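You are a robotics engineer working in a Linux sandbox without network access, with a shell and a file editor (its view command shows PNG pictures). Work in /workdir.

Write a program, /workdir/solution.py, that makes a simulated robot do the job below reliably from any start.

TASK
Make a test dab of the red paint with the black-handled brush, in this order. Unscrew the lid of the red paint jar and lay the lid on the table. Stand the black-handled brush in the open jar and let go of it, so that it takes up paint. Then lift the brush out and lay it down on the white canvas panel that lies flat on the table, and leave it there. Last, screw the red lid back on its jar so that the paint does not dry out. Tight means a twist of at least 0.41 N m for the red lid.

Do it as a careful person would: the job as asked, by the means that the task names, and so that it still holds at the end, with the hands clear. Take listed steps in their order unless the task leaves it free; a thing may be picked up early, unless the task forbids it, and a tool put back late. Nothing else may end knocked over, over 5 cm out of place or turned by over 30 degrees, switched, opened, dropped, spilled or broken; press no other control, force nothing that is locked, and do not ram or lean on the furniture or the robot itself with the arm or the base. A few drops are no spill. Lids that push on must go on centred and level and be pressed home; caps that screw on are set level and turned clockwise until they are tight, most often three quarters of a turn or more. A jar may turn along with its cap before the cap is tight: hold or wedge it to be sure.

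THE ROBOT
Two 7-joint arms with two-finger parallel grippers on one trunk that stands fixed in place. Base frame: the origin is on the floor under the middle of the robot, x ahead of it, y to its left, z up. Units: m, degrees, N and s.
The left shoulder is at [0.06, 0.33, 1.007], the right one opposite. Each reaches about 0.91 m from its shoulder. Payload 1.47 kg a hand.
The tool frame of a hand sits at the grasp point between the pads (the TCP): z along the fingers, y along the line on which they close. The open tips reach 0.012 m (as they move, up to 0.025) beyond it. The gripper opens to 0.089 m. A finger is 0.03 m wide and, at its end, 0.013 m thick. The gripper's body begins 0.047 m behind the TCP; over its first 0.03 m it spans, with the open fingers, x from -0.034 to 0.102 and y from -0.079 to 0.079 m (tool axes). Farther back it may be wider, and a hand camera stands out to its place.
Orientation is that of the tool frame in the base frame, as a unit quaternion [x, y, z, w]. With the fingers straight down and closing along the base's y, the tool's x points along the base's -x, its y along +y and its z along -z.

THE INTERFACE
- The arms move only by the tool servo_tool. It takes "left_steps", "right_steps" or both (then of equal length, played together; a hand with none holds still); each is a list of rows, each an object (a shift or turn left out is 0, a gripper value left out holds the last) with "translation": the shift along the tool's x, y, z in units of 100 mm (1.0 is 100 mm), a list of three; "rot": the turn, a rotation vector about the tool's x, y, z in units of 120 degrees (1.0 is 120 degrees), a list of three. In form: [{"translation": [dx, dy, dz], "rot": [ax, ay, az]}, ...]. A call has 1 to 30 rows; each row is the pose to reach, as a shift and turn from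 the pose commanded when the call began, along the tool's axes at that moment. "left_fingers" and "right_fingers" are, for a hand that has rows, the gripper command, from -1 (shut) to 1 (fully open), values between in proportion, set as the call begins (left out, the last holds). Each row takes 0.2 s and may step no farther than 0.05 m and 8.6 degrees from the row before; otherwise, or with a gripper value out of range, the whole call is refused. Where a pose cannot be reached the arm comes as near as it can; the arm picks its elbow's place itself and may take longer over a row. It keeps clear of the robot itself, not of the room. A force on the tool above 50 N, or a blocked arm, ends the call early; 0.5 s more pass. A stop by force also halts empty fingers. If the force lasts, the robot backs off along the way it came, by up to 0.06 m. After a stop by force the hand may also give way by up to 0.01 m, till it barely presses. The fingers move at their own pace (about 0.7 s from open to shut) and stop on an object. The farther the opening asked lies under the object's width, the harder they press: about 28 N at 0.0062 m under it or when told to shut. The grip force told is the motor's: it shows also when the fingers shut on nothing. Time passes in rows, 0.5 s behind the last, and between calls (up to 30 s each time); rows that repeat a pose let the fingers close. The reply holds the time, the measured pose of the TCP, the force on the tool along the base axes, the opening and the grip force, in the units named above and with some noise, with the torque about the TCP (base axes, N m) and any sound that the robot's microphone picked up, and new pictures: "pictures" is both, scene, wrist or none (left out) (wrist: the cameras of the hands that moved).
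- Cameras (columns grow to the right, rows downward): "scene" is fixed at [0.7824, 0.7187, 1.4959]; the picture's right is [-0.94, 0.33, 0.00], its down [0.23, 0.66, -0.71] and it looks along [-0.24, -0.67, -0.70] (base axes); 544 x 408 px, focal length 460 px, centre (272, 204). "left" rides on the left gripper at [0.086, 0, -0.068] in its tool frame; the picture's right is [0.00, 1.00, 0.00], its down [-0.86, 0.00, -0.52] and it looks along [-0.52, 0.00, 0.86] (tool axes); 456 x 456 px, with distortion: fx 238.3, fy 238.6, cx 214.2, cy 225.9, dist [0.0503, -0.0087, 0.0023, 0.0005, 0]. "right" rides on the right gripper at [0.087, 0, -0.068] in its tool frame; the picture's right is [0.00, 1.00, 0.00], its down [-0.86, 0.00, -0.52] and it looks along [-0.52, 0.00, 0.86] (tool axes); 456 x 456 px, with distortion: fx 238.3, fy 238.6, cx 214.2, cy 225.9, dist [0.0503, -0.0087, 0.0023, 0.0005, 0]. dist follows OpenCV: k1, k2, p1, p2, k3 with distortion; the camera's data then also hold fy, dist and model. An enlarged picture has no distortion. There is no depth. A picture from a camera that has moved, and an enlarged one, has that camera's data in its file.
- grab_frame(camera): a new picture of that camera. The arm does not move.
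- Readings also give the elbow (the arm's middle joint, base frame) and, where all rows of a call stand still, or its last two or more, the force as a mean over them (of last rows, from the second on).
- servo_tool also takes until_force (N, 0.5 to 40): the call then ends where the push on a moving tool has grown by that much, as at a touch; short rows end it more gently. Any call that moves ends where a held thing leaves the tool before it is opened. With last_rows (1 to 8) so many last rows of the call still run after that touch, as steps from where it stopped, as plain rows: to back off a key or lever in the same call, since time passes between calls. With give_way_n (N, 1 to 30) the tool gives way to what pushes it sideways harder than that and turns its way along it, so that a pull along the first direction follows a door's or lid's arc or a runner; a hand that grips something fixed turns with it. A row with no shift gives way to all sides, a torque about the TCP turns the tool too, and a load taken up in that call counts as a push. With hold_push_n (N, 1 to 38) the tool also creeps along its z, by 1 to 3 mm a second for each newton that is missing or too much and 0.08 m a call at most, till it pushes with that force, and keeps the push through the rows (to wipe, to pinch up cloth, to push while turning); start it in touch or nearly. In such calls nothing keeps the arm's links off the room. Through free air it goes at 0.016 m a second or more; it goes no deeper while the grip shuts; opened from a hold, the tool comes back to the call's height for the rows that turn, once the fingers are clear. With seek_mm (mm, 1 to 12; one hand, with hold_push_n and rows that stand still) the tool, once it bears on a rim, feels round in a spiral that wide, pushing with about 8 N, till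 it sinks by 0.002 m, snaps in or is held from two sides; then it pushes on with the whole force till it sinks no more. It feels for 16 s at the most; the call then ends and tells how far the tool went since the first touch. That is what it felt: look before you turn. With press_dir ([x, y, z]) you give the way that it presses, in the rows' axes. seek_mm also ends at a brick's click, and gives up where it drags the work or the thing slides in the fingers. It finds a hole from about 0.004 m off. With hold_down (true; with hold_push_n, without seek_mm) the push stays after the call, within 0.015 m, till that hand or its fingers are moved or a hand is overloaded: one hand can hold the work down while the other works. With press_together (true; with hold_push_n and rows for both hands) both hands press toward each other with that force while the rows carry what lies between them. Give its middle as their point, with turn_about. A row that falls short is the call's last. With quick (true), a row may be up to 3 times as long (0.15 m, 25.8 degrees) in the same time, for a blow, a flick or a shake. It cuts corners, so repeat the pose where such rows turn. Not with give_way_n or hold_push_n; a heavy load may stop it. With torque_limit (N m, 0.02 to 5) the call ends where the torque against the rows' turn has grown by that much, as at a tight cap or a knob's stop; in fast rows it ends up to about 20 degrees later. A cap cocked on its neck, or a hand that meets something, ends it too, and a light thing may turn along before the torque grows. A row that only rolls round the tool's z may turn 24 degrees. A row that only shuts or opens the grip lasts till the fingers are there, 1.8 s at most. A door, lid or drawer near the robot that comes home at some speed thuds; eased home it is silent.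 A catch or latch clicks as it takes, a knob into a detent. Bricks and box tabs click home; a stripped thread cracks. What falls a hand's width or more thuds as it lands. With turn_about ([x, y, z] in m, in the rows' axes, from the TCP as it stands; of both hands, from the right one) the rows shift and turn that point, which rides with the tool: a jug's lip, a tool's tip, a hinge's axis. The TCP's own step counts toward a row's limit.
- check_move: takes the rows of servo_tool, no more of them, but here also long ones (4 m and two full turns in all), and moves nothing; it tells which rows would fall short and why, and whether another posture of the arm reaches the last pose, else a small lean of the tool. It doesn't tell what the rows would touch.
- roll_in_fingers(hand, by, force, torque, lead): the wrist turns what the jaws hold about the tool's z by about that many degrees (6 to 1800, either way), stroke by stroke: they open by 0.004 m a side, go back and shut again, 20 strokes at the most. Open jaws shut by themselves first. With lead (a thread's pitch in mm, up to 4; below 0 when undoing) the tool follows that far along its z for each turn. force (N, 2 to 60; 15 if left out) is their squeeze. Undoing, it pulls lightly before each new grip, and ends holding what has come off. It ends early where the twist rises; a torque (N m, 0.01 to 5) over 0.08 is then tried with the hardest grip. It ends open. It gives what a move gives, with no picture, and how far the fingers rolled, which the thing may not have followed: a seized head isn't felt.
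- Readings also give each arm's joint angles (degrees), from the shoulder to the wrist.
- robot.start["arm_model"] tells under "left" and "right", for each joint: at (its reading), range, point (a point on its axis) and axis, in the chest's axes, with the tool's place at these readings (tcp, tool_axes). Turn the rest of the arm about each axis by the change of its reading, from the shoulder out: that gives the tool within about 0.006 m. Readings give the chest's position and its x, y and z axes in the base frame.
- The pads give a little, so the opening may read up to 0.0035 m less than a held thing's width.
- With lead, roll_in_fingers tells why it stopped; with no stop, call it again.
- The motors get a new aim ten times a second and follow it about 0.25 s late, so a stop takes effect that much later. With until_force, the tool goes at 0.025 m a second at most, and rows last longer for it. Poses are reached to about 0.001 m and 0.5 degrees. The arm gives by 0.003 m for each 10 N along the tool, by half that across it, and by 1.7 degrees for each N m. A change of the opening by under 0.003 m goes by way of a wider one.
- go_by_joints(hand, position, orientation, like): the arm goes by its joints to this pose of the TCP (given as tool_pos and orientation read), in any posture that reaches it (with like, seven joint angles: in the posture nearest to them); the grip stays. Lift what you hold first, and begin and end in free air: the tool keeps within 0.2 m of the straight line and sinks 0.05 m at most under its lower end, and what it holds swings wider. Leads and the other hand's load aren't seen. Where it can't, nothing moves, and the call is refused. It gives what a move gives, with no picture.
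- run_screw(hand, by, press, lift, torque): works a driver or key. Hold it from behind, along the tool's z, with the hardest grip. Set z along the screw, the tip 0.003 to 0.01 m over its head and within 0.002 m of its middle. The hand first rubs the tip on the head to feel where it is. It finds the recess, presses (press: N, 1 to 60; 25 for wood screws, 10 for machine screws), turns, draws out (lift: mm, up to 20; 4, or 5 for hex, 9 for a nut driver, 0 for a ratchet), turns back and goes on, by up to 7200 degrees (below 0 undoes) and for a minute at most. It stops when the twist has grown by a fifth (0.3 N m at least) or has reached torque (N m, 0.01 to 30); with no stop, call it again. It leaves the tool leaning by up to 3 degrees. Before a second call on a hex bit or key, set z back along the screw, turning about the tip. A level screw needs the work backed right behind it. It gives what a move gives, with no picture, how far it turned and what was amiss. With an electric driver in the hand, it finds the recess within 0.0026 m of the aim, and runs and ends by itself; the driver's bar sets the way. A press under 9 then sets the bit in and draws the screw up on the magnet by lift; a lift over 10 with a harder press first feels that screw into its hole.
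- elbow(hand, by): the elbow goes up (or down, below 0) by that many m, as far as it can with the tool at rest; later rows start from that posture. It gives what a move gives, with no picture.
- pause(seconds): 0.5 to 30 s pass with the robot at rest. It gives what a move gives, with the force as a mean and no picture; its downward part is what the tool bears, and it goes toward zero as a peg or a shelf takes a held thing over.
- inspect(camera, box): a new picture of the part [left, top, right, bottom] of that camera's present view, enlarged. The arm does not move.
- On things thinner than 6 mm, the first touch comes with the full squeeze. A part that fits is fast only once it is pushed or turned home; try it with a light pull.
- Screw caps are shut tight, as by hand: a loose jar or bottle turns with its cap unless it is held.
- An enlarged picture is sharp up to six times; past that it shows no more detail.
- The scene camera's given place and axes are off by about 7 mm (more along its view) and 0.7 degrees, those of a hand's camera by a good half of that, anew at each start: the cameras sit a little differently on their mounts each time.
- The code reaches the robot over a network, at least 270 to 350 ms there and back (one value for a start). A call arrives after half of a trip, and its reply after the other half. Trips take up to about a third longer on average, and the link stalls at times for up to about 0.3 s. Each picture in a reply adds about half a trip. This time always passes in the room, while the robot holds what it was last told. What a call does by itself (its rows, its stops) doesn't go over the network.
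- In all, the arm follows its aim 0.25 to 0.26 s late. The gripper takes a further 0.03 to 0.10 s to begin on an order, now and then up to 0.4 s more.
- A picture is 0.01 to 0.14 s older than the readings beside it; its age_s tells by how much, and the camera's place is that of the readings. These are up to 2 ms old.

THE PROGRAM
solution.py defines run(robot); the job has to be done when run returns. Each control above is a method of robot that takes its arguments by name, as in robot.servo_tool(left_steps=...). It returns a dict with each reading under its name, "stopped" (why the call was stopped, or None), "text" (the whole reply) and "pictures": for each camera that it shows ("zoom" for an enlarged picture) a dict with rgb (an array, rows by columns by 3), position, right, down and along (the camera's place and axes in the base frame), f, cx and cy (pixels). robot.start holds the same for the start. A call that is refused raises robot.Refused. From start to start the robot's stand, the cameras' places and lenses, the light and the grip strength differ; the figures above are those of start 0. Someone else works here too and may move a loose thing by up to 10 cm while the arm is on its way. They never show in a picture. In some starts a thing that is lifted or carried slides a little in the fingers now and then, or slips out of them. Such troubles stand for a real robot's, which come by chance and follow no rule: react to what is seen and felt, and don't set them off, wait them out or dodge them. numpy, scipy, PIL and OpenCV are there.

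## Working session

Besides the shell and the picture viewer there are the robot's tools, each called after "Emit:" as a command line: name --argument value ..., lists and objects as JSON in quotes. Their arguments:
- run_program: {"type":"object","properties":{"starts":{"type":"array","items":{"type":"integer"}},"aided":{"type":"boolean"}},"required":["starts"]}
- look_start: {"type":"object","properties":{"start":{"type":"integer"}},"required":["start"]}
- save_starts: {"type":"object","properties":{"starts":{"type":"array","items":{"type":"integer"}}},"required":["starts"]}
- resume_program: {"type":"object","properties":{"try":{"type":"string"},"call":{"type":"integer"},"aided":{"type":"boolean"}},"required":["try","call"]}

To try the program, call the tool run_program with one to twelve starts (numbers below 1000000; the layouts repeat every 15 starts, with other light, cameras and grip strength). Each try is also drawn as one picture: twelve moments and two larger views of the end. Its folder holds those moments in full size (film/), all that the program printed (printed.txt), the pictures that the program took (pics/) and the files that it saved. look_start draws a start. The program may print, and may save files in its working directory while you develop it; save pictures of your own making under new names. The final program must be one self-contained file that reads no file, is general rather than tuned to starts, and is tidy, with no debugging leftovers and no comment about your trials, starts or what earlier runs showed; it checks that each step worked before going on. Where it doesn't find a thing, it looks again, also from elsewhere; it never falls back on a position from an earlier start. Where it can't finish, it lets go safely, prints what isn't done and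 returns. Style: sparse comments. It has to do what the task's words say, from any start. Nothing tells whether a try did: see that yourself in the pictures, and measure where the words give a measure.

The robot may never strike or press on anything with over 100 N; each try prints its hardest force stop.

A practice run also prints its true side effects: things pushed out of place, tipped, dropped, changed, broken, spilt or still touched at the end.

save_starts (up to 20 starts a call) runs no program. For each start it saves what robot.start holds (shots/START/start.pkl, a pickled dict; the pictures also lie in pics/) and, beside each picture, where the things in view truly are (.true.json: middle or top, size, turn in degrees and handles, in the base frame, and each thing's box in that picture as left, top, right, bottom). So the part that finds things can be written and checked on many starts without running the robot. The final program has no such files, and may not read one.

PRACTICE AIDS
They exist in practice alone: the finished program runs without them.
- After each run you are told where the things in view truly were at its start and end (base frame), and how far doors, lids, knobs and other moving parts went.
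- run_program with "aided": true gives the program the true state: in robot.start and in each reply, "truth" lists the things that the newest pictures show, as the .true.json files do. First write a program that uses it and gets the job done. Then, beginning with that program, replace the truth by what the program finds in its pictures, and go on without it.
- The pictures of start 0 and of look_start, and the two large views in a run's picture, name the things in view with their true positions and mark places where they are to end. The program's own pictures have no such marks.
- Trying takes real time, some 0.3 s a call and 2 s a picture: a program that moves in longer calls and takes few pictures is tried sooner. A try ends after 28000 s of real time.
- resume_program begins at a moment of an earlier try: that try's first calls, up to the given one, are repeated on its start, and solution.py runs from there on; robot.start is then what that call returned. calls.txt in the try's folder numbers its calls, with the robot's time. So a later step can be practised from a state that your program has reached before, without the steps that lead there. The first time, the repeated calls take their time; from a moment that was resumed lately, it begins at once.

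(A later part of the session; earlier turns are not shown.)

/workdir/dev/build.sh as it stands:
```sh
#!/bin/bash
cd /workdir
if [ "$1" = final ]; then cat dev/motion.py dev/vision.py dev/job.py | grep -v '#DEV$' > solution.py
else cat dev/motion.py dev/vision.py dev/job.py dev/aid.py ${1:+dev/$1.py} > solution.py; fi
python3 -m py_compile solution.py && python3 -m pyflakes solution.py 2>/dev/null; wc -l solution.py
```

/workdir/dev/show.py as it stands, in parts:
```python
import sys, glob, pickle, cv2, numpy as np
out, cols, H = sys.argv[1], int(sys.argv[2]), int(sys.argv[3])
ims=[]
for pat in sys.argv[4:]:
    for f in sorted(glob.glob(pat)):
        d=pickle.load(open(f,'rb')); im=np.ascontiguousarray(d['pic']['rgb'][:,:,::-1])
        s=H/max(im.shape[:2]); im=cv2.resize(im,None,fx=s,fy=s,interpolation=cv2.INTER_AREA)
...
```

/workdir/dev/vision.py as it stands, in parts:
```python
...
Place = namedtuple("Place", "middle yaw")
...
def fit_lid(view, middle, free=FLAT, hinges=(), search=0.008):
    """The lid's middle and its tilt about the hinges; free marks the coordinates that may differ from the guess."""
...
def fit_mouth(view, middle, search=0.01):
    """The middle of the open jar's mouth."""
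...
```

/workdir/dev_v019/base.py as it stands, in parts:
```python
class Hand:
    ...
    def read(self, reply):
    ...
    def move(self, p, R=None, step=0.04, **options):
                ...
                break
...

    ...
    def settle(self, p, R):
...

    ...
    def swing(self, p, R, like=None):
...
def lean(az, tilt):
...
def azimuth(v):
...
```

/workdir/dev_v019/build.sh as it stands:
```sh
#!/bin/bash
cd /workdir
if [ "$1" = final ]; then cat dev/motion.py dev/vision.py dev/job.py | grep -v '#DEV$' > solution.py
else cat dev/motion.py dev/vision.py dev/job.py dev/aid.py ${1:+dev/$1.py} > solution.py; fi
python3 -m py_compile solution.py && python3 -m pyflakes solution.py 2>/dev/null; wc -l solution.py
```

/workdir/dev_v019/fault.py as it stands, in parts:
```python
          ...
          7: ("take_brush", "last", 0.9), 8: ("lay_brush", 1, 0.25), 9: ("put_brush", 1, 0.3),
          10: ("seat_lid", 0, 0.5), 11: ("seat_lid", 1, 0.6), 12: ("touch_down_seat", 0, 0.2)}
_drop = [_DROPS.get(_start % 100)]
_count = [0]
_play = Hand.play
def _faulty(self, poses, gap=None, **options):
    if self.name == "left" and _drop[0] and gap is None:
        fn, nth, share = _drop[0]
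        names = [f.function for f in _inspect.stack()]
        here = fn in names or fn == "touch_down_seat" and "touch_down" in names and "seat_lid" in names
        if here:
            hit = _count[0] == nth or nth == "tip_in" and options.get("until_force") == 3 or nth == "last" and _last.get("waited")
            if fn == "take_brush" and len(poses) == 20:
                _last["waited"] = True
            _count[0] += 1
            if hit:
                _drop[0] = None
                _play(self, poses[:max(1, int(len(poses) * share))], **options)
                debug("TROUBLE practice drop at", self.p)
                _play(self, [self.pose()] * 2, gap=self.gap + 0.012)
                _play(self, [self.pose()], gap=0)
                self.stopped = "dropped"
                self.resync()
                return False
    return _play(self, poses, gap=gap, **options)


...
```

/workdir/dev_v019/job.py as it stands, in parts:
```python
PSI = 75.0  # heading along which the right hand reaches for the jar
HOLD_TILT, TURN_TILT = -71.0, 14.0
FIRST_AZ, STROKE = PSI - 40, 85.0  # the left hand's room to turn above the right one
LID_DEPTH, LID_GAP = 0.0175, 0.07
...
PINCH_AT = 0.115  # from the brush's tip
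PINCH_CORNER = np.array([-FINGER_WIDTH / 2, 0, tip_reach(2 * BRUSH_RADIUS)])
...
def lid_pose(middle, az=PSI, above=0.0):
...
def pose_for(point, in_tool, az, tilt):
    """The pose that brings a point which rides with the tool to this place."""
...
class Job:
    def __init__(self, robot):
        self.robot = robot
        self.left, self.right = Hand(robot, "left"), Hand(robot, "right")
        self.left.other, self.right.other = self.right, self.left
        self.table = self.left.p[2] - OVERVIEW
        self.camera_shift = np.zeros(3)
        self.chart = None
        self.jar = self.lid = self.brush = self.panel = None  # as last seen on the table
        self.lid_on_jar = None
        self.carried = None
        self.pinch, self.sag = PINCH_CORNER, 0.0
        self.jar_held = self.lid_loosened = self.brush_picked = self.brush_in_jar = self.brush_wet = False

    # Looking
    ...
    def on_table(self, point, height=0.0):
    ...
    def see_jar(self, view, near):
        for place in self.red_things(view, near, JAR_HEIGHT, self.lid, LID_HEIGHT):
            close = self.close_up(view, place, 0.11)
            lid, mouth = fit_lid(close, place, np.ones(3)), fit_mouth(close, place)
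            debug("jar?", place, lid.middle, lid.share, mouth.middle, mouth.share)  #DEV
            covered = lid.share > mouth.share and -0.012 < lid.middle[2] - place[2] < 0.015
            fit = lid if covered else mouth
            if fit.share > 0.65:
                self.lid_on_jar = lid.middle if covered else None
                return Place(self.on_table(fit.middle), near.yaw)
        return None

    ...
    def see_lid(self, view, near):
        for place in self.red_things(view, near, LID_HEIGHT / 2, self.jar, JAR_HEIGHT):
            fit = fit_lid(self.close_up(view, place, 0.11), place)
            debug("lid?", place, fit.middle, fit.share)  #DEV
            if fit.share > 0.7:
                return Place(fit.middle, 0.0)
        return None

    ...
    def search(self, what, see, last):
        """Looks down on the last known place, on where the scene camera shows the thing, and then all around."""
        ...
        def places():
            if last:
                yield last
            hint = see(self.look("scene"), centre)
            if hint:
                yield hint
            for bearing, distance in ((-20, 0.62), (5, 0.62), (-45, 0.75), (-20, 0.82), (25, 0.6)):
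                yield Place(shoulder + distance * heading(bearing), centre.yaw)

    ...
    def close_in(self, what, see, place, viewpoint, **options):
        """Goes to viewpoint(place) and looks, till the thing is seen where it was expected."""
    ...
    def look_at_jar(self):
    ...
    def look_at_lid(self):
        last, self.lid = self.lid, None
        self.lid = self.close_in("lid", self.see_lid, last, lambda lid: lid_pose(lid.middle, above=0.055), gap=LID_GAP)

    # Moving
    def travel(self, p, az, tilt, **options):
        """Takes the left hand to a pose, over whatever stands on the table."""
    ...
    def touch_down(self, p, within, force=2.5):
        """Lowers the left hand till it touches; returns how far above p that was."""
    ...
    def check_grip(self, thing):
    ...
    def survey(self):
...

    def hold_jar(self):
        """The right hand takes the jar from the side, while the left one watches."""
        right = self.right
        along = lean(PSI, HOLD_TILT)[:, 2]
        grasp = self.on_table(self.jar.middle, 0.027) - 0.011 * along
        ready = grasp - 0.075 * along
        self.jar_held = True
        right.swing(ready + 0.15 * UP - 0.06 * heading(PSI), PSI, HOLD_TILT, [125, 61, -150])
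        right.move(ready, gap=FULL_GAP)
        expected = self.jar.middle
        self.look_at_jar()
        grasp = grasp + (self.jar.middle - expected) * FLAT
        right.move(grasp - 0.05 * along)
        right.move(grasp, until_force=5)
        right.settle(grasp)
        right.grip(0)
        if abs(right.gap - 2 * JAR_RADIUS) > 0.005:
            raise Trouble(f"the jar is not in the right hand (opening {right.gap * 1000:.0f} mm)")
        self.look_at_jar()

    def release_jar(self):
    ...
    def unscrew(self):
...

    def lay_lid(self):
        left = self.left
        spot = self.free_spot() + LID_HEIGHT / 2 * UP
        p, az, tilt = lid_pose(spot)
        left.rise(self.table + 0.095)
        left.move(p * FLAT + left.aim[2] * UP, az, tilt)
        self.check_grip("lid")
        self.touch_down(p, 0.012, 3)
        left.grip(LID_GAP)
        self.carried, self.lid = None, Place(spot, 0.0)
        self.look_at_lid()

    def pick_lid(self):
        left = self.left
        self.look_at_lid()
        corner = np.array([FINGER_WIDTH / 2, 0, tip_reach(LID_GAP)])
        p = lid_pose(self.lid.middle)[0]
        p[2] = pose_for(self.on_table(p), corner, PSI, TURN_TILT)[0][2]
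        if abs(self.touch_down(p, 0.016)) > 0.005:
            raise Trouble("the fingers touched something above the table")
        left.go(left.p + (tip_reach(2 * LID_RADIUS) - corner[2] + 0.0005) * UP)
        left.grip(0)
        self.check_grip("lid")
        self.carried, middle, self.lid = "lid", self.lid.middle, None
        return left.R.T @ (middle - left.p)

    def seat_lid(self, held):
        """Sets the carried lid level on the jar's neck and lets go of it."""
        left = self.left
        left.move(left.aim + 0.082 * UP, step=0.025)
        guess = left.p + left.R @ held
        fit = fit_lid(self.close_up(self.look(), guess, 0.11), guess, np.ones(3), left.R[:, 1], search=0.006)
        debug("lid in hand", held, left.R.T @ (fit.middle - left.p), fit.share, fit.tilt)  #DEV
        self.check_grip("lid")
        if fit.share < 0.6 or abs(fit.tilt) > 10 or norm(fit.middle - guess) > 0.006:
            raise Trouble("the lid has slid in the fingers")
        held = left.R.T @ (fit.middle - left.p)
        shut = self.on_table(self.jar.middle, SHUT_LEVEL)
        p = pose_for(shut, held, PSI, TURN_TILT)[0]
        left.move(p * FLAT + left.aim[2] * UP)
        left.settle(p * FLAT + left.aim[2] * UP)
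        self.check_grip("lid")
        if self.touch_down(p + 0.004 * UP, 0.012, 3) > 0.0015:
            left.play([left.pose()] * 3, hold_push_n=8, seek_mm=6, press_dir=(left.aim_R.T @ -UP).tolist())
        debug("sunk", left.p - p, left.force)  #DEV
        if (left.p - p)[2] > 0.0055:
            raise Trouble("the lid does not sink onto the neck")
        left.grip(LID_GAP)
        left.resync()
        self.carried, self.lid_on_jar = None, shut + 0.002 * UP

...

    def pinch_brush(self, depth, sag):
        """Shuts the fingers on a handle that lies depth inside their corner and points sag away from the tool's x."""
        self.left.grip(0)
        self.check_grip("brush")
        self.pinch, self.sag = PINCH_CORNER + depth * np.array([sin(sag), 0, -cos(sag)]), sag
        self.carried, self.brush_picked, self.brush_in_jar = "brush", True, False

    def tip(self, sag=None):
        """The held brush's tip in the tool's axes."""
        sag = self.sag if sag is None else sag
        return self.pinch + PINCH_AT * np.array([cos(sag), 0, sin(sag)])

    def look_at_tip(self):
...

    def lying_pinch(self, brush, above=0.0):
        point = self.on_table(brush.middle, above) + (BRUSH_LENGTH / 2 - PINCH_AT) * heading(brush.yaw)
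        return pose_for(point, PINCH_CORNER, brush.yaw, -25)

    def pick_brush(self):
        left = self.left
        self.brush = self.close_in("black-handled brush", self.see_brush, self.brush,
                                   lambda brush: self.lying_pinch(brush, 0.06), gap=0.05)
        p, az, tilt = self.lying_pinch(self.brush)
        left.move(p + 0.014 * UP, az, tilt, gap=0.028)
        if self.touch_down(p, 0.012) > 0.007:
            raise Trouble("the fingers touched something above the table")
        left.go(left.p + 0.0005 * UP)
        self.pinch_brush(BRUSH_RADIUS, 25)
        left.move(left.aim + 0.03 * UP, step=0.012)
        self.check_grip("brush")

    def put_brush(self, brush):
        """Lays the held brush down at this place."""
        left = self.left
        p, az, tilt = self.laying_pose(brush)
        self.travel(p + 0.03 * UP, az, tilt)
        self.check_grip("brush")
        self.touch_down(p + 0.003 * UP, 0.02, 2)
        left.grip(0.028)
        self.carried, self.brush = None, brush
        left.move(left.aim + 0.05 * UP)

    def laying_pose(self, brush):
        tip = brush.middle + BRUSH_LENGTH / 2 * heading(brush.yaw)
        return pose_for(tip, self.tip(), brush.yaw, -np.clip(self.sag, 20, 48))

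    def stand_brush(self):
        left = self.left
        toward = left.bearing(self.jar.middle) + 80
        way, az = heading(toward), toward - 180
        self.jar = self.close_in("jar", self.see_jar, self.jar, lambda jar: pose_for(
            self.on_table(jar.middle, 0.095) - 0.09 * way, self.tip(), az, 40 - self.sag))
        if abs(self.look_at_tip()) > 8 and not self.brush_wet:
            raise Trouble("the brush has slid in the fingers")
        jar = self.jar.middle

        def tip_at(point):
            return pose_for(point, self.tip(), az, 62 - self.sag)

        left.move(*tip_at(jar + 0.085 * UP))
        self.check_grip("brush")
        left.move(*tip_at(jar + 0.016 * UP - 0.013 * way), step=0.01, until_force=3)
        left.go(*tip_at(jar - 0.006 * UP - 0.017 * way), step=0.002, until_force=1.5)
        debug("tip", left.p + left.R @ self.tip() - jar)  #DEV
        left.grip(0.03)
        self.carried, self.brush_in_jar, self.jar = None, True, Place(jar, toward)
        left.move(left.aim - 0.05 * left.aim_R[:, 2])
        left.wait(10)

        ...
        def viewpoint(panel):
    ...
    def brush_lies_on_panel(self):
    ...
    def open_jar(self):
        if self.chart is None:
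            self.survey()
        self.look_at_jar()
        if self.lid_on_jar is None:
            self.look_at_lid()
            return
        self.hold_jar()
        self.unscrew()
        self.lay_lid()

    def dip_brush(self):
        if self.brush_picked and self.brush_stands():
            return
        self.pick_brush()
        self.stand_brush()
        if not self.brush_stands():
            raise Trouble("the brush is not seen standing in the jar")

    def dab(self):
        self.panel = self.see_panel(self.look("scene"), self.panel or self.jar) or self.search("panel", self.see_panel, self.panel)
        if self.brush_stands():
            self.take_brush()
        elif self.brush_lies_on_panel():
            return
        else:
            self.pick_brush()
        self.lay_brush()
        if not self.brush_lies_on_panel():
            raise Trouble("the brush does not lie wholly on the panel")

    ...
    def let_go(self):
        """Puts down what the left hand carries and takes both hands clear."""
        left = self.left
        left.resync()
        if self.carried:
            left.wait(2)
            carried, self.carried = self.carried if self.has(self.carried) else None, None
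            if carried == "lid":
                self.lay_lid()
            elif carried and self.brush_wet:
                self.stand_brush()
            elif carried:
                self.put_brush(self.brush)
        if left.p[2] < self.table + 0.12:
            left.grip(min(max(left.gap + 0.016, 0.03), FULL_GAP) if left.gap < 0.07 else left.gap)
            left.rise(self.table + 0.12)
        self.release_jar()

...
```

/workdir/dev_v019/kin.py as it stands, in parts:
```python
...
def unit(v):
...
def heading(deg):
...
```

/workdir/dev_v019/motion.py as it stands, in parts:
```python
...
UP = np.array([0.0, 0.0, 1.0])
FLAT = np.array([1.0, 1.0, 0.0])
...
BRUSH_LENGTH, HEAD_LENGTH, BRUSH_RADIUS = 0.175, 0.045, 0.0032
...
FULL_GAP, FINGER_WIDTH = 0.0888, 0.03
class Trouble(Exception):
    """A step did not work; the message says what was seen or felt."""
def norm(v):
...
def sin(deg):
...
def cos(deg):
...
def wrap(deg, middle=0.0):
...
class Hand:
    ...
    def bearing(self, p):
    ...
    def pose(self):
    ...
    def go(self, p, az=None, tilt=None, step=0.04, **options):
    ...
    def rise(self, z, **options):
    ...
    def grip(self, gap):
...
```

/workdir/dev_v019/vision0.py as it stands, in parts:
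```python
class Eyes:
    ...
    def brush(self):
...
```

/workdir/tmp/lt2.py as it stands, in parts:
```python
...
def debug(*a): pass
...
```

```bash
cd /workdir && python3 - <<'E'
p='dev/job.py'; s=open(p).read()
def rep(a,b,n=1):
    global s
    assert s.count(a)==n,(a,s.count(a))
    s=s.replace(a,b)
rep("""        self.lid_on_jar = None
        self.carried = None
        self.pinch, self.sag = PINCH_CORNER, 0.0
        self.jar_held = self.lid_loosened = self.brush_picked = self.brush_in_jar = self.brush_wet = False
""","""        self.brush_home = None  # where the brush lay with room round it
        self.lid_on_jar, self.lid_tilt = None, np.zeros(3)
        self.carried = None
        self.pinch, self.pinch_at, self.sag = PINCH_CORNER, PINCH_AT, 0.0
        self.jar_held = self.lid_loosened = False
        self.brush_picked = self.brush_in_jar = self.brush_wet = self.brush_laid = False
""")
rep("lid, mouth = fit_lid(close, place, np.ones(3)), fit_mouth(close, place)","lid, mouth = fit_lid(close, place, np.ones(3), np.eye(3)[:2]), fit_mouth(close, place)")
rep("self.lid_on_jar = lid.middle if covered else None","self.lid_on_jar, self.lid_tilt = lid.middle if covered else None, fit.tilt")
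rep("""        last, self.lid = self.lid, None
        self.lid = self.close_in("lid", self.see_lid, last, lambda lid: lid_pose(lid.middle, above=0.055), gap=LID_GAP)
""","""        def viewpoint(lid):
            # Near the jar, the hand has to lean away from it.
            away = (lid.middle - self.jar.middle) * FLAT
            near = norm(away) < (0.1 if away @ heading(PSI) > 0 else 0.16)
            return lid_pose(lid.middle, azimuth(away) if near else PSI, 0.068)

        last, self.lid = self.lid, None
        self.lid = self.close_in("lid", self.see_lid, last, viewpoint, gap=LID_GAP)
""")
rep("""    def lay_lid(self):
""","""    def lift_off_lid(self):
        \"\"\"Takes a loose lid that hangs askew on the rim by its two level sides.\"\"\"
        left = self.left
        az = wrap(2 * (azimuth(self.lid_tilt) + 90), 2 * FIRST_AZ) / 2
        left.move(*lid_pose(self.lid_on_jar, az, 0.04))
        left.move(*lid_pose(self.lid_on_jar, az), step=0.006, until_force=3)
        left.grip(0)
        self.check_grip("lid")
        self.carried, self.lid_on_jar = "lid", None
        left.move(left.aim + 0.035 * UP, step=0.01)

    def lay_lid(self):
""")
rep("""        self.touch_down(p, 0.012, 3)
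        left.grip(LID_GAP)""","""        self.touch_down(p, 0.016, 3)
        left.grip(LID_GAP)""")
rep("""        p = lid_pose(self.lid.middle)[0]
        p[2] = pose_for(self.on_table(p), corner, PSI, TURN_TILT)[0][2]
""","""        p, az, tilt = lid_pose(self.lid.middle, left.pose()[1])
        p[2] = pose_for(self.on_table(p), corner, az, tilt)[0][2]
""")
rep("abs(fit.tilt) > 10","norm(fit.tilt) > 10")
rep('fit.share, fit.tilt)  #DEV','fit.share, norm(fit.tilt))  #DEV')
rep("        left.move(p * FLAT + left.aim[2] * UP)\n","        left.move(p * FLAT + left.aim[2] * UP, PSI)\n")
rep('''    def pinch_brush(self, depth, sag):
        """Shuts the fingers on a handle that lies depth inside their corner and points sag away from the tool's x."""
        self.left.grip(0)
        self.check_grip("brush")
        self.pinch, self.sag = PINCH_CORNER + depth * np.array([sin(sag), 0, -cos(sag)]), sag
        self.carried, self.brush_picked, self.brush_in_jar = "brush", True, False
''','''    def pinch_brush(self, depth, sag, at=PINCH_AT):
        """Shuts the fingers on a handle that lies depth inside their corner and points sag away from the tool's x."""
        self.left.grip(0)
        self.check_grip("brush")
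        self.pinch, self.pinch_at, self.sag = PINCH_CORNER + depth * np.array([sin(sag), 0, -cos(sag)]), at, sag
        self.carried, self.brush_picked = "brush", True
        self.brush_in_jar = self.brush_laid = False
''')
rep("return self.pinch + PINCH_AT * np.array","return self.pinch + self.pinch_at * np.array")
old=s[s.index("    def lying_pinch"):s.index("    def put_brush")]
rep(old,'''    def pick_brush(self):
        """Picks up the lying brush; by one of its ends if the jar or the lid leaves no room at the handle."""
        left = self.left

        def point(brush, at):
            return self.on_table(brush.middle) + (BRUSH_LENGTH / 2 - at) * heading(brush.yaw)

        def room(at):
            return min(norm((point(self.brush, at) - thing.middle) * FLAT) - needed
                       for thing, needed in ((self.jar, 0.085), (self.lid, 0.06)) if thing)

        self.brush = self.close_in("black-handled brush", self.see_brush, self.brush, lambda brush: pose_for(
            point(brush, PINCH_AT) + 0.075 * UP, PINCH_CORNER, brush.yaw, -25), gap=0.05)
        if room(PINCH_AT) > 0:
            at, sag, self.brush_home = PINCH_AT, 25, self.brush
        else:
            at, sag = max(0.035, 0.165, key=room), 10
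        p, az, tilt = pose_for(point(self.brush, at), PINCH_CORNER, self.brush.yaw, -sag)
        left.move(p + 0.075 * UP, az, tilt, gap=0.028)
        if self.touch_down(p, 0.014) > 0.007:
            raise Trouble("the fingers touched something above the table")
        left.go(left.p + 0.0005 * UP)
        self.pinch_brush(BRUSH_RADIUS, sag, at)
        left.move(left.aim + 0.03 * UP, step=0.012)
        self.check_grip("brush")

''')
rep("""        self.travel(p + 0.03 * UP, az, tilt)
        self.check_grip("brush")""","""        self.travel(p + 0.03 * UP, az, tilt)
        self.check_grip("brush")""")
rep("        self.carried, self.brush = None, brush\n","        self.carried, self.brush, self.brush_laid = None, brush, True\n")
rep("-np.clip(self.sag, 20, 48))","-min(self.sag, 48))")
rep("""        self.look_at_tip()
        self.put_brush""","""        if self.pinch_at == PINCH_AT:
            self.look_at_tip()
        self.put_brush""")
rep("""        self.hold_jar()
        self.unscrew()
        self.lay_lid()
""","""        if self.lid_loosened and norm(self.lid_tilt) > 8:
            self.lift_off_lid()
        else:
            self.hold_jar()
            self.unscrew()
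        self.lay_lid()
""")
rep("""        self.pick_brush()
        self.stand_brush()
""","""        self.pick_brush()
        if self.pinch_at != PINCH_AT:
            away = unit((self.brush.middle - self.jar.middle) * FLAT)
            self.put_brush(self.brush_home or Place(self.brush.middle + 0.07 * away, self.brush.yaw))
            raise Trouble("the brush lay too near the jar or its lid, and was first laid aside")
        self.stand_brush()
""")
rep("elif self.brush_lies_on_panel():","elif self.brush_laid and self.brush_lies_on_panel():")
rep("elif carried and self.brush_wet:","elif carried and self.brush_wet and self.pinch_at == PINCH_AT:")
open(p,'w').write(s)
p='dev/fault.py'; s=open(p).read()
s=s.replace('_last.get("waited")','_seen.get("waited")').replace('_last["waited"]','_seen["waited"]').replace("_count = [0]","_count, _seen = [0], {}")
s=s.replace('''12: ("touch_down_seat", 0, 0.2)}''','''12: ("touch_down_seat", 0, 0.2),
          13: ("lay_lid", 1, 0.2), 14: ("seat_lid", 1, 0.8), 15: ("stand_brush", 1, 0.5), 16: ("stand_brush", 3, 0.9),
          17: ("lay_brush", 1, 0.1), 18: ("lay_lid", 1, 0.28)}''')
open(p,'w').write(s)
E
dev/build.sh fault
```

```text
1246 solution.py
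```

Emit:
run_program --starts '[5001,5005,5007,5008,5013,5014,5015,5016,5017,5018]' --aided true

```text
start 5001: the program ran to its end; ended at 398 s after 238 calls; force stops 0; side effects: none; picture: runs/021_start5001/film.png
truly, at the start (base frame, m): jar of red paint middle [0.65, 0.15, 0.781], turned -90.0 degrees; paint brush middle [0.65, 0.3, 0.753], turned -90.0 degrees; small canvas panel middle [0.68, -0.16, 0.752], turned -90.0 degrees; red lid middle [0.65, 0.15, 0.809], turned -90.0 degrees
truly, at the end (base frame, m): jar of red paint middle [0.65, 0.147, 0.781], turned -80.0 degrees; paint brush middle [0.681, -0.161, 0.757], turned -39.0 degrees; small canvas panel middle [0.68, -0.161, 0.752], turned -90.0 degrees; red lid middle [0.65, 0.147, 0.809], turned 92.0 degrees
truly, parts that move: black turntable turns from 0 (shut) to 360 (open) degrees: -0 at the start, -0 to -0 on the way, -0 at the end
open_jar: the left hand did not arrive (dropped)
Done.

start 5005: the program ran to its end; ended at 440 s after 272 calls; force stops 0; side effects: none; picture: runs/021_start5005/film.png
truly, at the start (base frame, m): jar of red paint middle [0.65, 0.05, 0.781], turned -90.0 degrees; paint brush middle [0.65, 0.2, 0.753], turned -90.0 degrees; small canvas panel middle [0.68, -0.26, 0.752], turned -90.0 degrees; red lid middle [0.65, 0.05, 0.809], turned -90.0 degrees
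truly, at the end (base frame, m): jar of red paint middle [0.65, 0.046, 0.781], turned -80.0 degrees; paint brush middle [0.676, -0.256, 0.757], turned -39.0 degrees; small canvas panel middle [0.68, -0.26, 0.752], turned -90.0 degrees; red lid middle [0.65, 0.046, 0.809], turned -57.0 degrees
truly, parts that move: black turntable turns from 0 (shut) to 360 (open) degrees: -0 at the start, -0 to -0 on the way, -0 at the end
dip_brush: the left hand did not arrive (dropped)
dip_brush: the brush lay too near the jar or its lid, and was first laid aside
Done.

start 5007: the program ran to its end; ended at 409 s after 246 calls; force stops 0; side effects: none; picture: runs/021_start5007/film.png
truly, at the start (base frame, m): jar of red paint middle [0.65, 0.1, 0.781], turned -90.0 degrees; paint brush middle [0.65, 0.25, 0.753], turned -90.0 degrees; small canvas panel middle [0.68, -0.21, 0.752], turned -90.0 degrees; red lid middle [0.65, 0.1, 0.809], turned -90.0 degrees
truly, at the end (base frame, m): jar of red paint middle [0.649, 0.093, 0.781], turned -81.0 degrees; paint brush middle [0.678, -0.208, 0.757], turned -38.0 degrees; small canvas panel middle [0.68, -0.21, 0.752], turned -90.0 degrees; red lid middle [0.649, 0.093, 0.809], turned -60.0 degrees
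truly, parts that move: black turntable turns from 0 (shut) to 360 (open) degrees: -0 at the start, -0 to -0 on the way, -0 at the end
dab: the left hand did not arrive (dropped)
Done.

start 5008: the program ran to its end; ended at 428 s after 261 calls; force stops 0; side effects: brush was dropped, not set down; picture: runs/021_start5008/film.png
truly, at the start (base frame, m): jar of red paint middle [0.65, 0.1, 0.781], turned -90.0 degrees; paint brush middle [0.65, 0.25, 0.753], turned -90.0 degrees; small canvas panel middle [0.68, -0.21, 0.752], turned -90.0 degrees; red lid middle [0.65, 0.1, 0.809], turned -90.0 degrees
truly, at the end (base frame, m): jar of red paint middle [0.651, 0.096, 0.781], turned -80.0 degrees; paint brush middle [0.677, -0.21, 0.757], turned -38.0 degrees; small canvas panel middle [0.68, -0.21, 0.752], turned -90.0 degrees; red lid middle [0.651, 0.096, 0.809], turned -57.0 degrees
truly, parts that move: black turntable turns from 0 (shut) to 360 (open) degrees: -0 at the start, -0 to -0 on the way, -0 at the end
dab: the left hand did not arrive (dropped)
Done.

start 5013: the program ran to its end; ended at 427 s after 291 calls; force stops 0; side effects: none; picture: runs/021_start5013/film.png
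truly, at the start (base frame, m): jar of red paint middle [0.65, 0.15, 0.781], turned -90.0 degrees; paint brush middle [0.65, 0.3, 0.753], turned -90.0 degrees; small canvas panel middle [0.68, -0.16, 0.752], turned -90.0 degrees; red lid middle [0.65, 0.15, 0.809], turned -90.0 degrees
truly, at the end (base frame, m): jar of red paint middle [0.651, 0.147, 0.781], turned -81.0 degrees; paint brush middle [0.65, 0.3, 0.753], turned -90.0 degrees; small canvas panel middle [0.68, -0.16, 0.752], turned -90.0 degrees; red lid middle [0.651, 0.147, 0.809], turned -56.0 degrees
truly, parts that move: black turntable turns from 0 (shut) to 360 (open) degrees: -0 at the start, -0 to -0 on the way, -0 at the end
open_jar: the left hand did not arrive (dropped)
open_jar: the lid is nowhere to be seen
open_jar: the lid is nowhere to be seen
open_jar: the lid is nowhere to be seen
open_jar: the lid is nowhere to be seen
Not done: unscrew the red lid and lay it on the table; stand the brush in the jar; lay the brush on the panel.

start 5014: the program ran to its end; ended at 474 s after 290 calls; force stops 0; side effects: none; picture: runs/021_start5014/film.png
truly, at the start (base frame, m): jar of red paint middle [0.65, 0.05, 0.781], turned -90.0 degrees; paint brush middle [0.65, 0.2, 0.753], turned -90.0 degrees; small canvas panel middle [0.68, -0.26, 0.752], turned -90.0 degrees; red lid middle [0.65, 0.05, 0.809], turned -90.0 degrees
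truly, at the end (base frame, m): jar of red paint middle [0.651, 0.043, 0.781], turned -80.0 degrees; paint brush middle [0.677, -0.257, 0.757], turned -39.0 degrees; small canvas panel middle [0.68, -0.26, 0.752], turned -90.0 degrees; red lid middle [0.651, 0.043, 0.809], turned -58.0 degrees
truly, parts that move: black turntable turns from 0 (shut) to 360 (open) degrees: -0 at the start, -0 to -0 on the way, -0 at the end
close_jar: the left hand did not arrive (dropped)
Done.

start 5015: the program ran to its end; ended at 398 s after 246 calls; force stops 0; side effects: none; picture: runs/021_start5015/film.png
truly, at the start (base frame, m): jar of red paint middle [0.65, 0.1, 0.781], turned -90.0 degrees; paint brush middle [0.65, 0.25, 0.753], turned -90.0 degrees; small canvas panel middle [0.68, -0.21, 0.752], turned -90.0 degrees; red lid middle [0.65, 0.1, 0.809], turned -90.0 degrees
truly, at the end (base frame, m): jar of red paint middle [0.647, 0.093, 0.781], turned -80.0 degrees; paint brush middle [0.679, -0.208, 0.757], turned -39.0 degrees; small canvas panel middle [0.68, -0.21, 0.752], turned -90.0 degrees; red lid middle [0.647, 0.093, 0.809], turned -59.0 degrees
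truly, parts that move: black turntable turns from 0 (shut) to 360 (open) degrees: -0 at the start, -0 to -0 on the way, -0 at the end
dip_brush: the left hand did not arrive (dropped)
Done.

start 5016: the program ran to its end; ended at 354 s after 219 calls; force stops 0; side effects: none; picture: runs/021_start5016/film.png
truly, at the start (base frame, m): jar of red paint middle [0.65, 0.15, 0.781], turned -90.0 degrees; paint brush middle [0.65, 0.3, 0.753], turned -90.0 degrees; small canvas panel middle [0.68, -0.16, 0.752], turned -90.0 degrees; red lid middle [0.65, 0.15, 0.809], turned -90.0 degrees
truly, at the end (base frame, m): jar of red paint middle [0.652, 0.146, 0.781], turned -80.0 degrees; paint brush middle [0.682, -0.159, 0.757], turned -38.0 degrees; small canvas panel middle [0.68, -0.16, 0.752], turned -90.0 degrees; red lid middle [0.652, 0.146, 0.809], turned -58.0 degrees
truly, parts that move: black turntable turns from 0 (shut) to 360 (open) degrees: -0 at the start, -0 to -0 on the way, -0 at the end
dip_brush: the left hand did not arrive (dropped)
Done.

start 5017: the program ran to its end; ended at 468 s after 279 calls; force stops 0; side effects: brush was dropped, not set down; picture: runs/021_start5017/film.png
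truly, at the start (base frame, m): jar of red paint middle [0.65, 0.05, 0.781], turned -90.0 degrees; paint brush middle [0.65, 0.2, 0.753], turned -90.0 degrees; small canvas panel middle [0.68, -0.26, 0.752], turned -90.0 degrees; red lid middle [0.65, 0.05, 0.809], turned -90.0 degrees
truly, at the end (base frame, m): jar of red paint middle [0.652, 0.049, 0.781], turned -80.0 degrees; paint brush middle [0.678, -0.256, 0.757], turned -39.0 degrees; small canvas panel middle [0.68, -0.26, 0.752], turned -90.0 degrees; red lid middle [0.652, 0.049, 0.809], turned -59.0 degrees
truly, parts that move: black turntable turns from 0 (shut) to 360 (open) degrees: -0 at the start, -0 to -0 on the way, -0 at the end
dab: the left hand did not arrive (dropped)
dab: the left hand did not arrive (out of reach)
Done.

start 5018: the program ran to its end; ended at 390 s after 242 calls; force stops 0; side effects: none; picture: runs/021_start5018/film.png
truly, at the start (base frame, m): jar of red paint middle [0.65, 0.1, 0.781], turned -90.0 degrees; paint brush middle [0.65, 0.25, 0.753], turned -90.0 degrees; small canvas panel middle [0.68, -0.21, 0.752], turned -90.0 degrees; red lid middle [0.65, 0.1, 0.809], turned -90.0 degrees
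truly, at the end (base frame, m): jar of red paint middle [0.654, 0.099, 0.781], turned -81.0 degrees; paint brush middle [0.682, -0.212, 0.757], turned -40.0 degrees; small canvas panel middle [0.68, -0.21, 0.752], turned -90.0 degrees; red lid middle [0.654, 0.099, 0.809], turned -58.0 degrees
truly, parts that move: black turntable turns from 0 (shut) to 360 (open) degrees: -0 at the start, -0 to -0 on the way, -0 at the end
open_jar: the left hand did not arrive (dropped)
Done.
```

```bash
cd /workdir; grep -A60 "practice drop" runs/021_start5013/log.txt | sed -E 's/ q=\[[^]]*\]//; s/ Tz=[-0-9.]+//; s/ g=[0-9.]+//' | cut -c1-170 | grep -vE "^\[.*\] [lr]" | head -24;  grep -A45 "practice drop" runs/021_start5017/log.txt | sed -E 's/ Tz=[-0-9.]+//; s/ g=[0-9.]+//' | cut -c1-200 | grep -vE "^  <"; python3 dev/show.py tmp/m.png 3 400 'runs/021_start5013/look_02[3-8]*'
```

```text
  TROUBLE practice drop at [0.5486, 0.2346, 0.8452]
      T red lid [0.547, 0.231, 0.756] -155.0 0
  TROUBLE open_jar the left hand did not arrive (dropped)
  <023 left look_at_jar>
  <024 left see_jar-z>
  jar? [0.6504, 0.1499, 0.8125] [0.648, 0.1418, 0.7922] 0.3778 [0.6499, 0.1477, 0.8125] 1.0
  close_in jar ([0.6504, 0.1499, 0.7505], 0) ([0.6499, 0.1477, 0.7505], 0)
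  <025 scene search>
  <026 scene see_lid-z>
  lid? [0.6499, 0.1477, 0.7565] [0.6499, 0.1477, 0.7565] 0.0
  <027 scene see_lid-z>
  lid? [0.5562, 0.2425, 0.7565] [0.5464, 0.2389, 0.7565] 0.6
  <028 left search>
  <029 left see_lid-z>
  lid? [0.5451, 0.2296, 0.7565] [0.5459, 0.2318, 0.7565] 0.6222
  search lid ([0.6423, 0.1179, 1.0069], 0) None
  <030 left search>
  <031 left see_lid-z>
  lid? [0.6773, 0.384, 0.7565] [0.6773, 0.384, 0.7565] 0.0
  <032 left see_lid-z>
  lid? [0.5531, 0.221, 0.7565] [0.5469, 0.2295, 0.7565] 0.5556
  search lid ([0.6773, 0.384, 1.0069], 0) None
  <033 left search>
  <034 left see_lid-z>
  TROUBLE practice drop at [0.6273, -0.2215, 0.8757]
[220.6] l [0.6272, -0.2218, 0.8761] az=-39,-38 gap=0.0181 F=[-0.1, 0.1, -0.1] q=[70, 56, -37, 73, 48, 25, -19]  
      T paint brush [0.647, -0.238, 0.757] -38.0 1
[221.9] l [0.6272, -0.2218, 0.8761] az=-39,-38 gap=0.0 F=[-0.1, -0.0, 0.3] q=[70, 56, -37, 73, 48, 25, -19]  
  TROUBLE dab the left hand did not arrive (dropped)
[223.1] l [0.6261, -0.2219, 0.876] az=-38,-38 gap=0.0 F=[-0.2, 0.3, 0.1] q=[70, 56, -37, 73, 48, 24, -19]  
  panel 1.2384
[231.7] l [0.6566, 0.0592, 0.91] az=-127,16 gap=0.0494 F=[-0.3, -0.1, 0.4] q=[54, 43, -37, 75, 9, 65, -104]  
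  jar? [0.6498, 0.0478, 0.8124] [0.6634, 0.064, 0.7796] 0.4667 [0.6502, 0.0478, 0.8124] 1.0
  standing 0.1678 100.0
  close_in jar ([0.6498, 0.0478, 0.7504], 53) ([0.6502, 0.0478, 0.7504], 53)
  brush? [0.6333, -0.2436, 0.7536] 0.1719 True 0.833 0.0942 -0.1194
[237.8] l [0.5469, -0.1575, 0.96] az=-45,-35 gap=0.0494 F=[-0.6, -0.3, 0.0] q=[82, 30, -42, 100, 41, 25, -27]  
  brush? [0.648, -0.2385, 0.7536] 0.1759 True 0.894 0.1179 -0.1546
  search black-handled brush ([0.6333, -0.2436, 0.7536], -38) ([0.648, -0.2385, 0.7536], -39)
[240.6] l [0.6263, -0.2236, 0.8697] az=-39,-25 gap=0.0494 F=[-0.7, -0.9, -0.1] q=[63, 62, -37, 54, 38, 47, -9]  
[241.8] l [0.6265, -0.2229, 0.8542] az=-39,-25 gap=0.0494 F=[0.2, -1.2, -0.4] q=[63, 63, -36, 56, 38, 45, -9]  
  brush? [0.6461, -0.2378, 0.7536] 0.1771 True 0.8854 0.1374 -0.183
  close_in black-handled brush ([0.648, -0.2385, 0.7536], -39) ([0.6461, -0.2378, 0.7536], -39)
[244.2] l [0.625, -0.2225, 0.8534] az=-39,-25 gap=0.0279 F=[-0.4, -0.3, -1.0] q=[63, 63, -36, 56, 38, 45, -9]  
[246.1] l [0.6256, -0.222, 0.793] az=-39,-25 gap=0.0279 F=[0.3, -0.1, -0.2] q=[63, 68, -36, 56, 42, 40, -11]  
[248.2] l [0.6259, -0.2227, 0.7826] az=-39,-25 gap=0.0279 F=[0.7, 0.1, 0.4] q=[63, 70, -35, 56, 42, 39, -11] row 7 (left hand): the force on the tool changed by as much as was asked; the commanded pos
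  touch [-0.0013, -0.0002, 0.0035]
[249.3] l [0.626, -0.2228, 0.7826] az=-39,-25 gap=0.0279 F=[-0.9, -0.3, 0.0] q=[63, 70, -35, 56, 42, 39, -11]  
[250.8] l [0.626, -0.2228, 0.7828] az=-39,-25 gap=0.0052 F=[0.2, 0.1, 0.3] q=[63, 70, -35, 56, 42, 39, -11]  
      T paint brush [0.647, -0.239, 0.757] -38.0 1
[252.7] l [0.6251, -0.2223, 0.8128] az=-39,-25 gap=0.0052 F=[0.0, -0.5, 0.1] q=[63, 66, -36, 57, 41, 41, -10]  
      T paint brush [0.646, -0.238, 0.787] -38.0 1
[254.2] l [0.6018, -0.2098, 0.8815] az=-39,-25 gap=0.0052 F=[-0.3, -0.5, 0.6] q=[69, 55, -38, 68, 38, 43, -11]  
      T paint brush [0.622, -0.226, 0.856] -38.0 1
      T paint brush [0.623, -0.226, 0.855] -38.0 1
  panel 1.3456
  close_in panel ([0.6704, -0.2647, 0.7544], 0) ([0.6804, -0.2607, 0.7544], 0)
  held tip 113 1.0 0.9352
  sag 25 23.5
[257.9] l [0.6465, -0.2349, 0.8722] az=-39,-24 gap=0.0052 F=[-0.7, 0.1, -0.1] q=[52, 75, -35, 25, 34, 60, -1]  ['left hand out of reach, approached as far as the arm can: row 2 (row 2: the arm is stre
      T paint brush [0.667, -0.251, 0.846] -38.0 1
[259.1] l [0.6464, -0.2352, 0.8727] az=-39,-24 gap=0.0052 F=[-0.3, -0.5, -0.8] q=[51, 76, -35, 22, 34, 61, -1]  ['left hand out of reach, approached as far as the arm can: row 1 (row 1: the arm is str
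```

View /workdir/tmp/m.png

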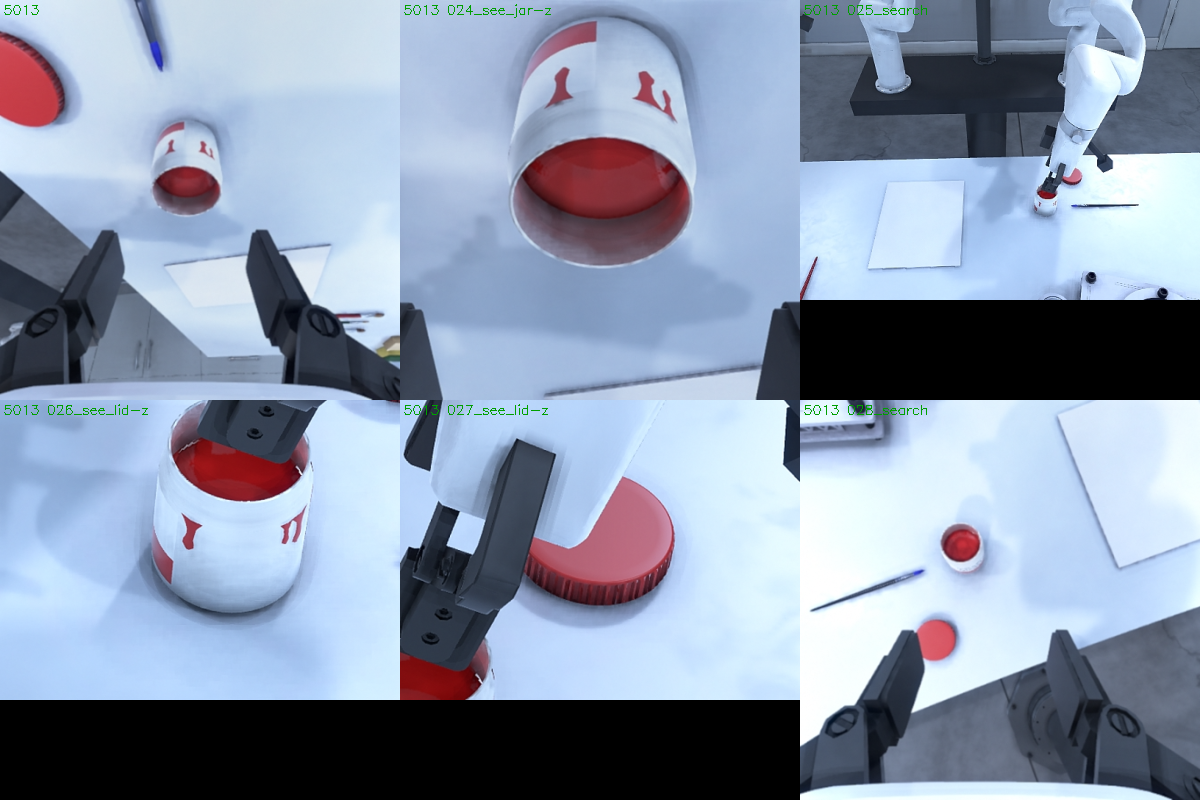

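```bash
cd /workdir && python3 - <<'E'
p='dev/job.py'; s=open(p).read()
def rep(a,b,n=1):
    global s
    assert s.count(a)==n,(a,s.count(a))
    s=s.replace(a,b)
rep("""            debug("lid?", place, fit.middle, fit.share)  #DEV
            if fit.share > 0.7:""","""            debug("lid?", place, fit.middle, fit.share)  #DEV
            if fit.share > 0.5:""")
rep("((-20, 0.62), (5, 0.62), (-45, 0.75), (-20, 0.82), (25, 0.6))","((-20, 0.62), (-45, 0.75), (-20, 0.82), (5, 0.62), (25, 0.6), (-10, 0.5), (-35, 0.55))")
old=s[s.index("    def hold_jar"):s.index("        right.grip(0)")]
rep(old,'''    def hold_jar(self):
        """The right hand takes the jar from the side, while the left one watches."""
        right = self.right

        def grasp(back=0.0):
            return self.on_table(self.jar.middle, 0.027) - (0.011 + back) * lean(PSI, HOLD_TILT)[:, 2]

        self.jar_held = True
        right.swing(grasp(0.075) + 0.15 * UP - 0.06 * heading(PSI), PSI, HOLD_TILT, [125, 61, -150])
        self.look_at_jar()
        right.move(grasp(0.075), gap=FULL_GAP)
        self.look_at_jar()
        right.move(grasp(0.05))
        right.move(grasp(), until_force=5)
        right.settle(grasp())
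''')
open(p,'w').write(s)
E
cat > dev/moved.py <<'E'


# dev only: the robot itself first shifts a thing, then the job goes on with its old belief
import re as _re
_start = int(_re.search(r"start(\d+)", os.getcwd()).group(1))
_kind, _dir = _start % 100 // 10, (_start % 10) * 45


def _shift_jar(job, d):
    right, old = job.right, job.jar
    job.look_at_jar(); job.hold_jar()
    job.left.rise(job.table + 0.21)
    right.move(right.aim + 0.02 * UP); right.move(right.aim + d, step=0.02); right.go(right.aim - 0.02 * UP, step=0.005)
    job.release_jar()
    job.jar = old


def _once(name, before):
    plain = getattr(Job, name)
    todo = [before]

    def wrapped(self):
        if todo:
            todo.pop()(self)
            debug("TROUBLE practice shift done")
        return plain(self)
    wrapped.__name__ = name
    setattr(Job, name, wrapped)


def _jar_first(job):
    job.survey(); _shift_jar(job, 0.09 * heading(_dir))


def _brush(job):
    job.pick_brush(); old = job.brush
    job.put_brush(Place(old.middle + 0.09 * heading(_dir), old.yaw + (25 if _dir % 90 else -20)))
    job.let_go(); job.brush, job.brush_picked, job.brush_home = old, False, None


def _lid(job):
    old = job.lid
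    job.pick_lid()
    job.free_spot = lambda: job.on_table(old.middle) + 0.07 * heading(_dir)
    job.lay_lid(); del job.free_spot
    job.let_go(); job.lid = old


def _panel(job):
    left = job.left
    panel = job.search("panel", job.see_panel, job.panel)
    az = left.bearing(panel.middle)
    d = 0.09 * heading(_dir)
    at = panel.middle - d / 2 - 0.03 * heading(az)
    p, az, tilt = pose_for(at, PINCH_CORNER, az, -45)
    job.travel(p + 0.03 * UP, az, tilt, gap=0.06)
    job.touch_down(p - 0.003 * UP, 0.012)
    p = left.p - 0.004 * UP
    left.go(p); left.go(p + d, step=0.01); left.go(p + d + 0.03 * UP); job.let_go()
    job.panel = panel


{0: lambda: _once("open_jar", _jar_first), 1: lambda: _once("dip_brush", _brush),
 2: lambda: _once("close_jar", _lid), 3: lambda: _once("dip_brush", _panel),
 4: lambda: _once("dip_brush", lambda job: _shift_jar(job, 0.08 * heading(_dir)))}[_kind]()
E
dev/build.sh moved
```

```text
1271 solution.py
```

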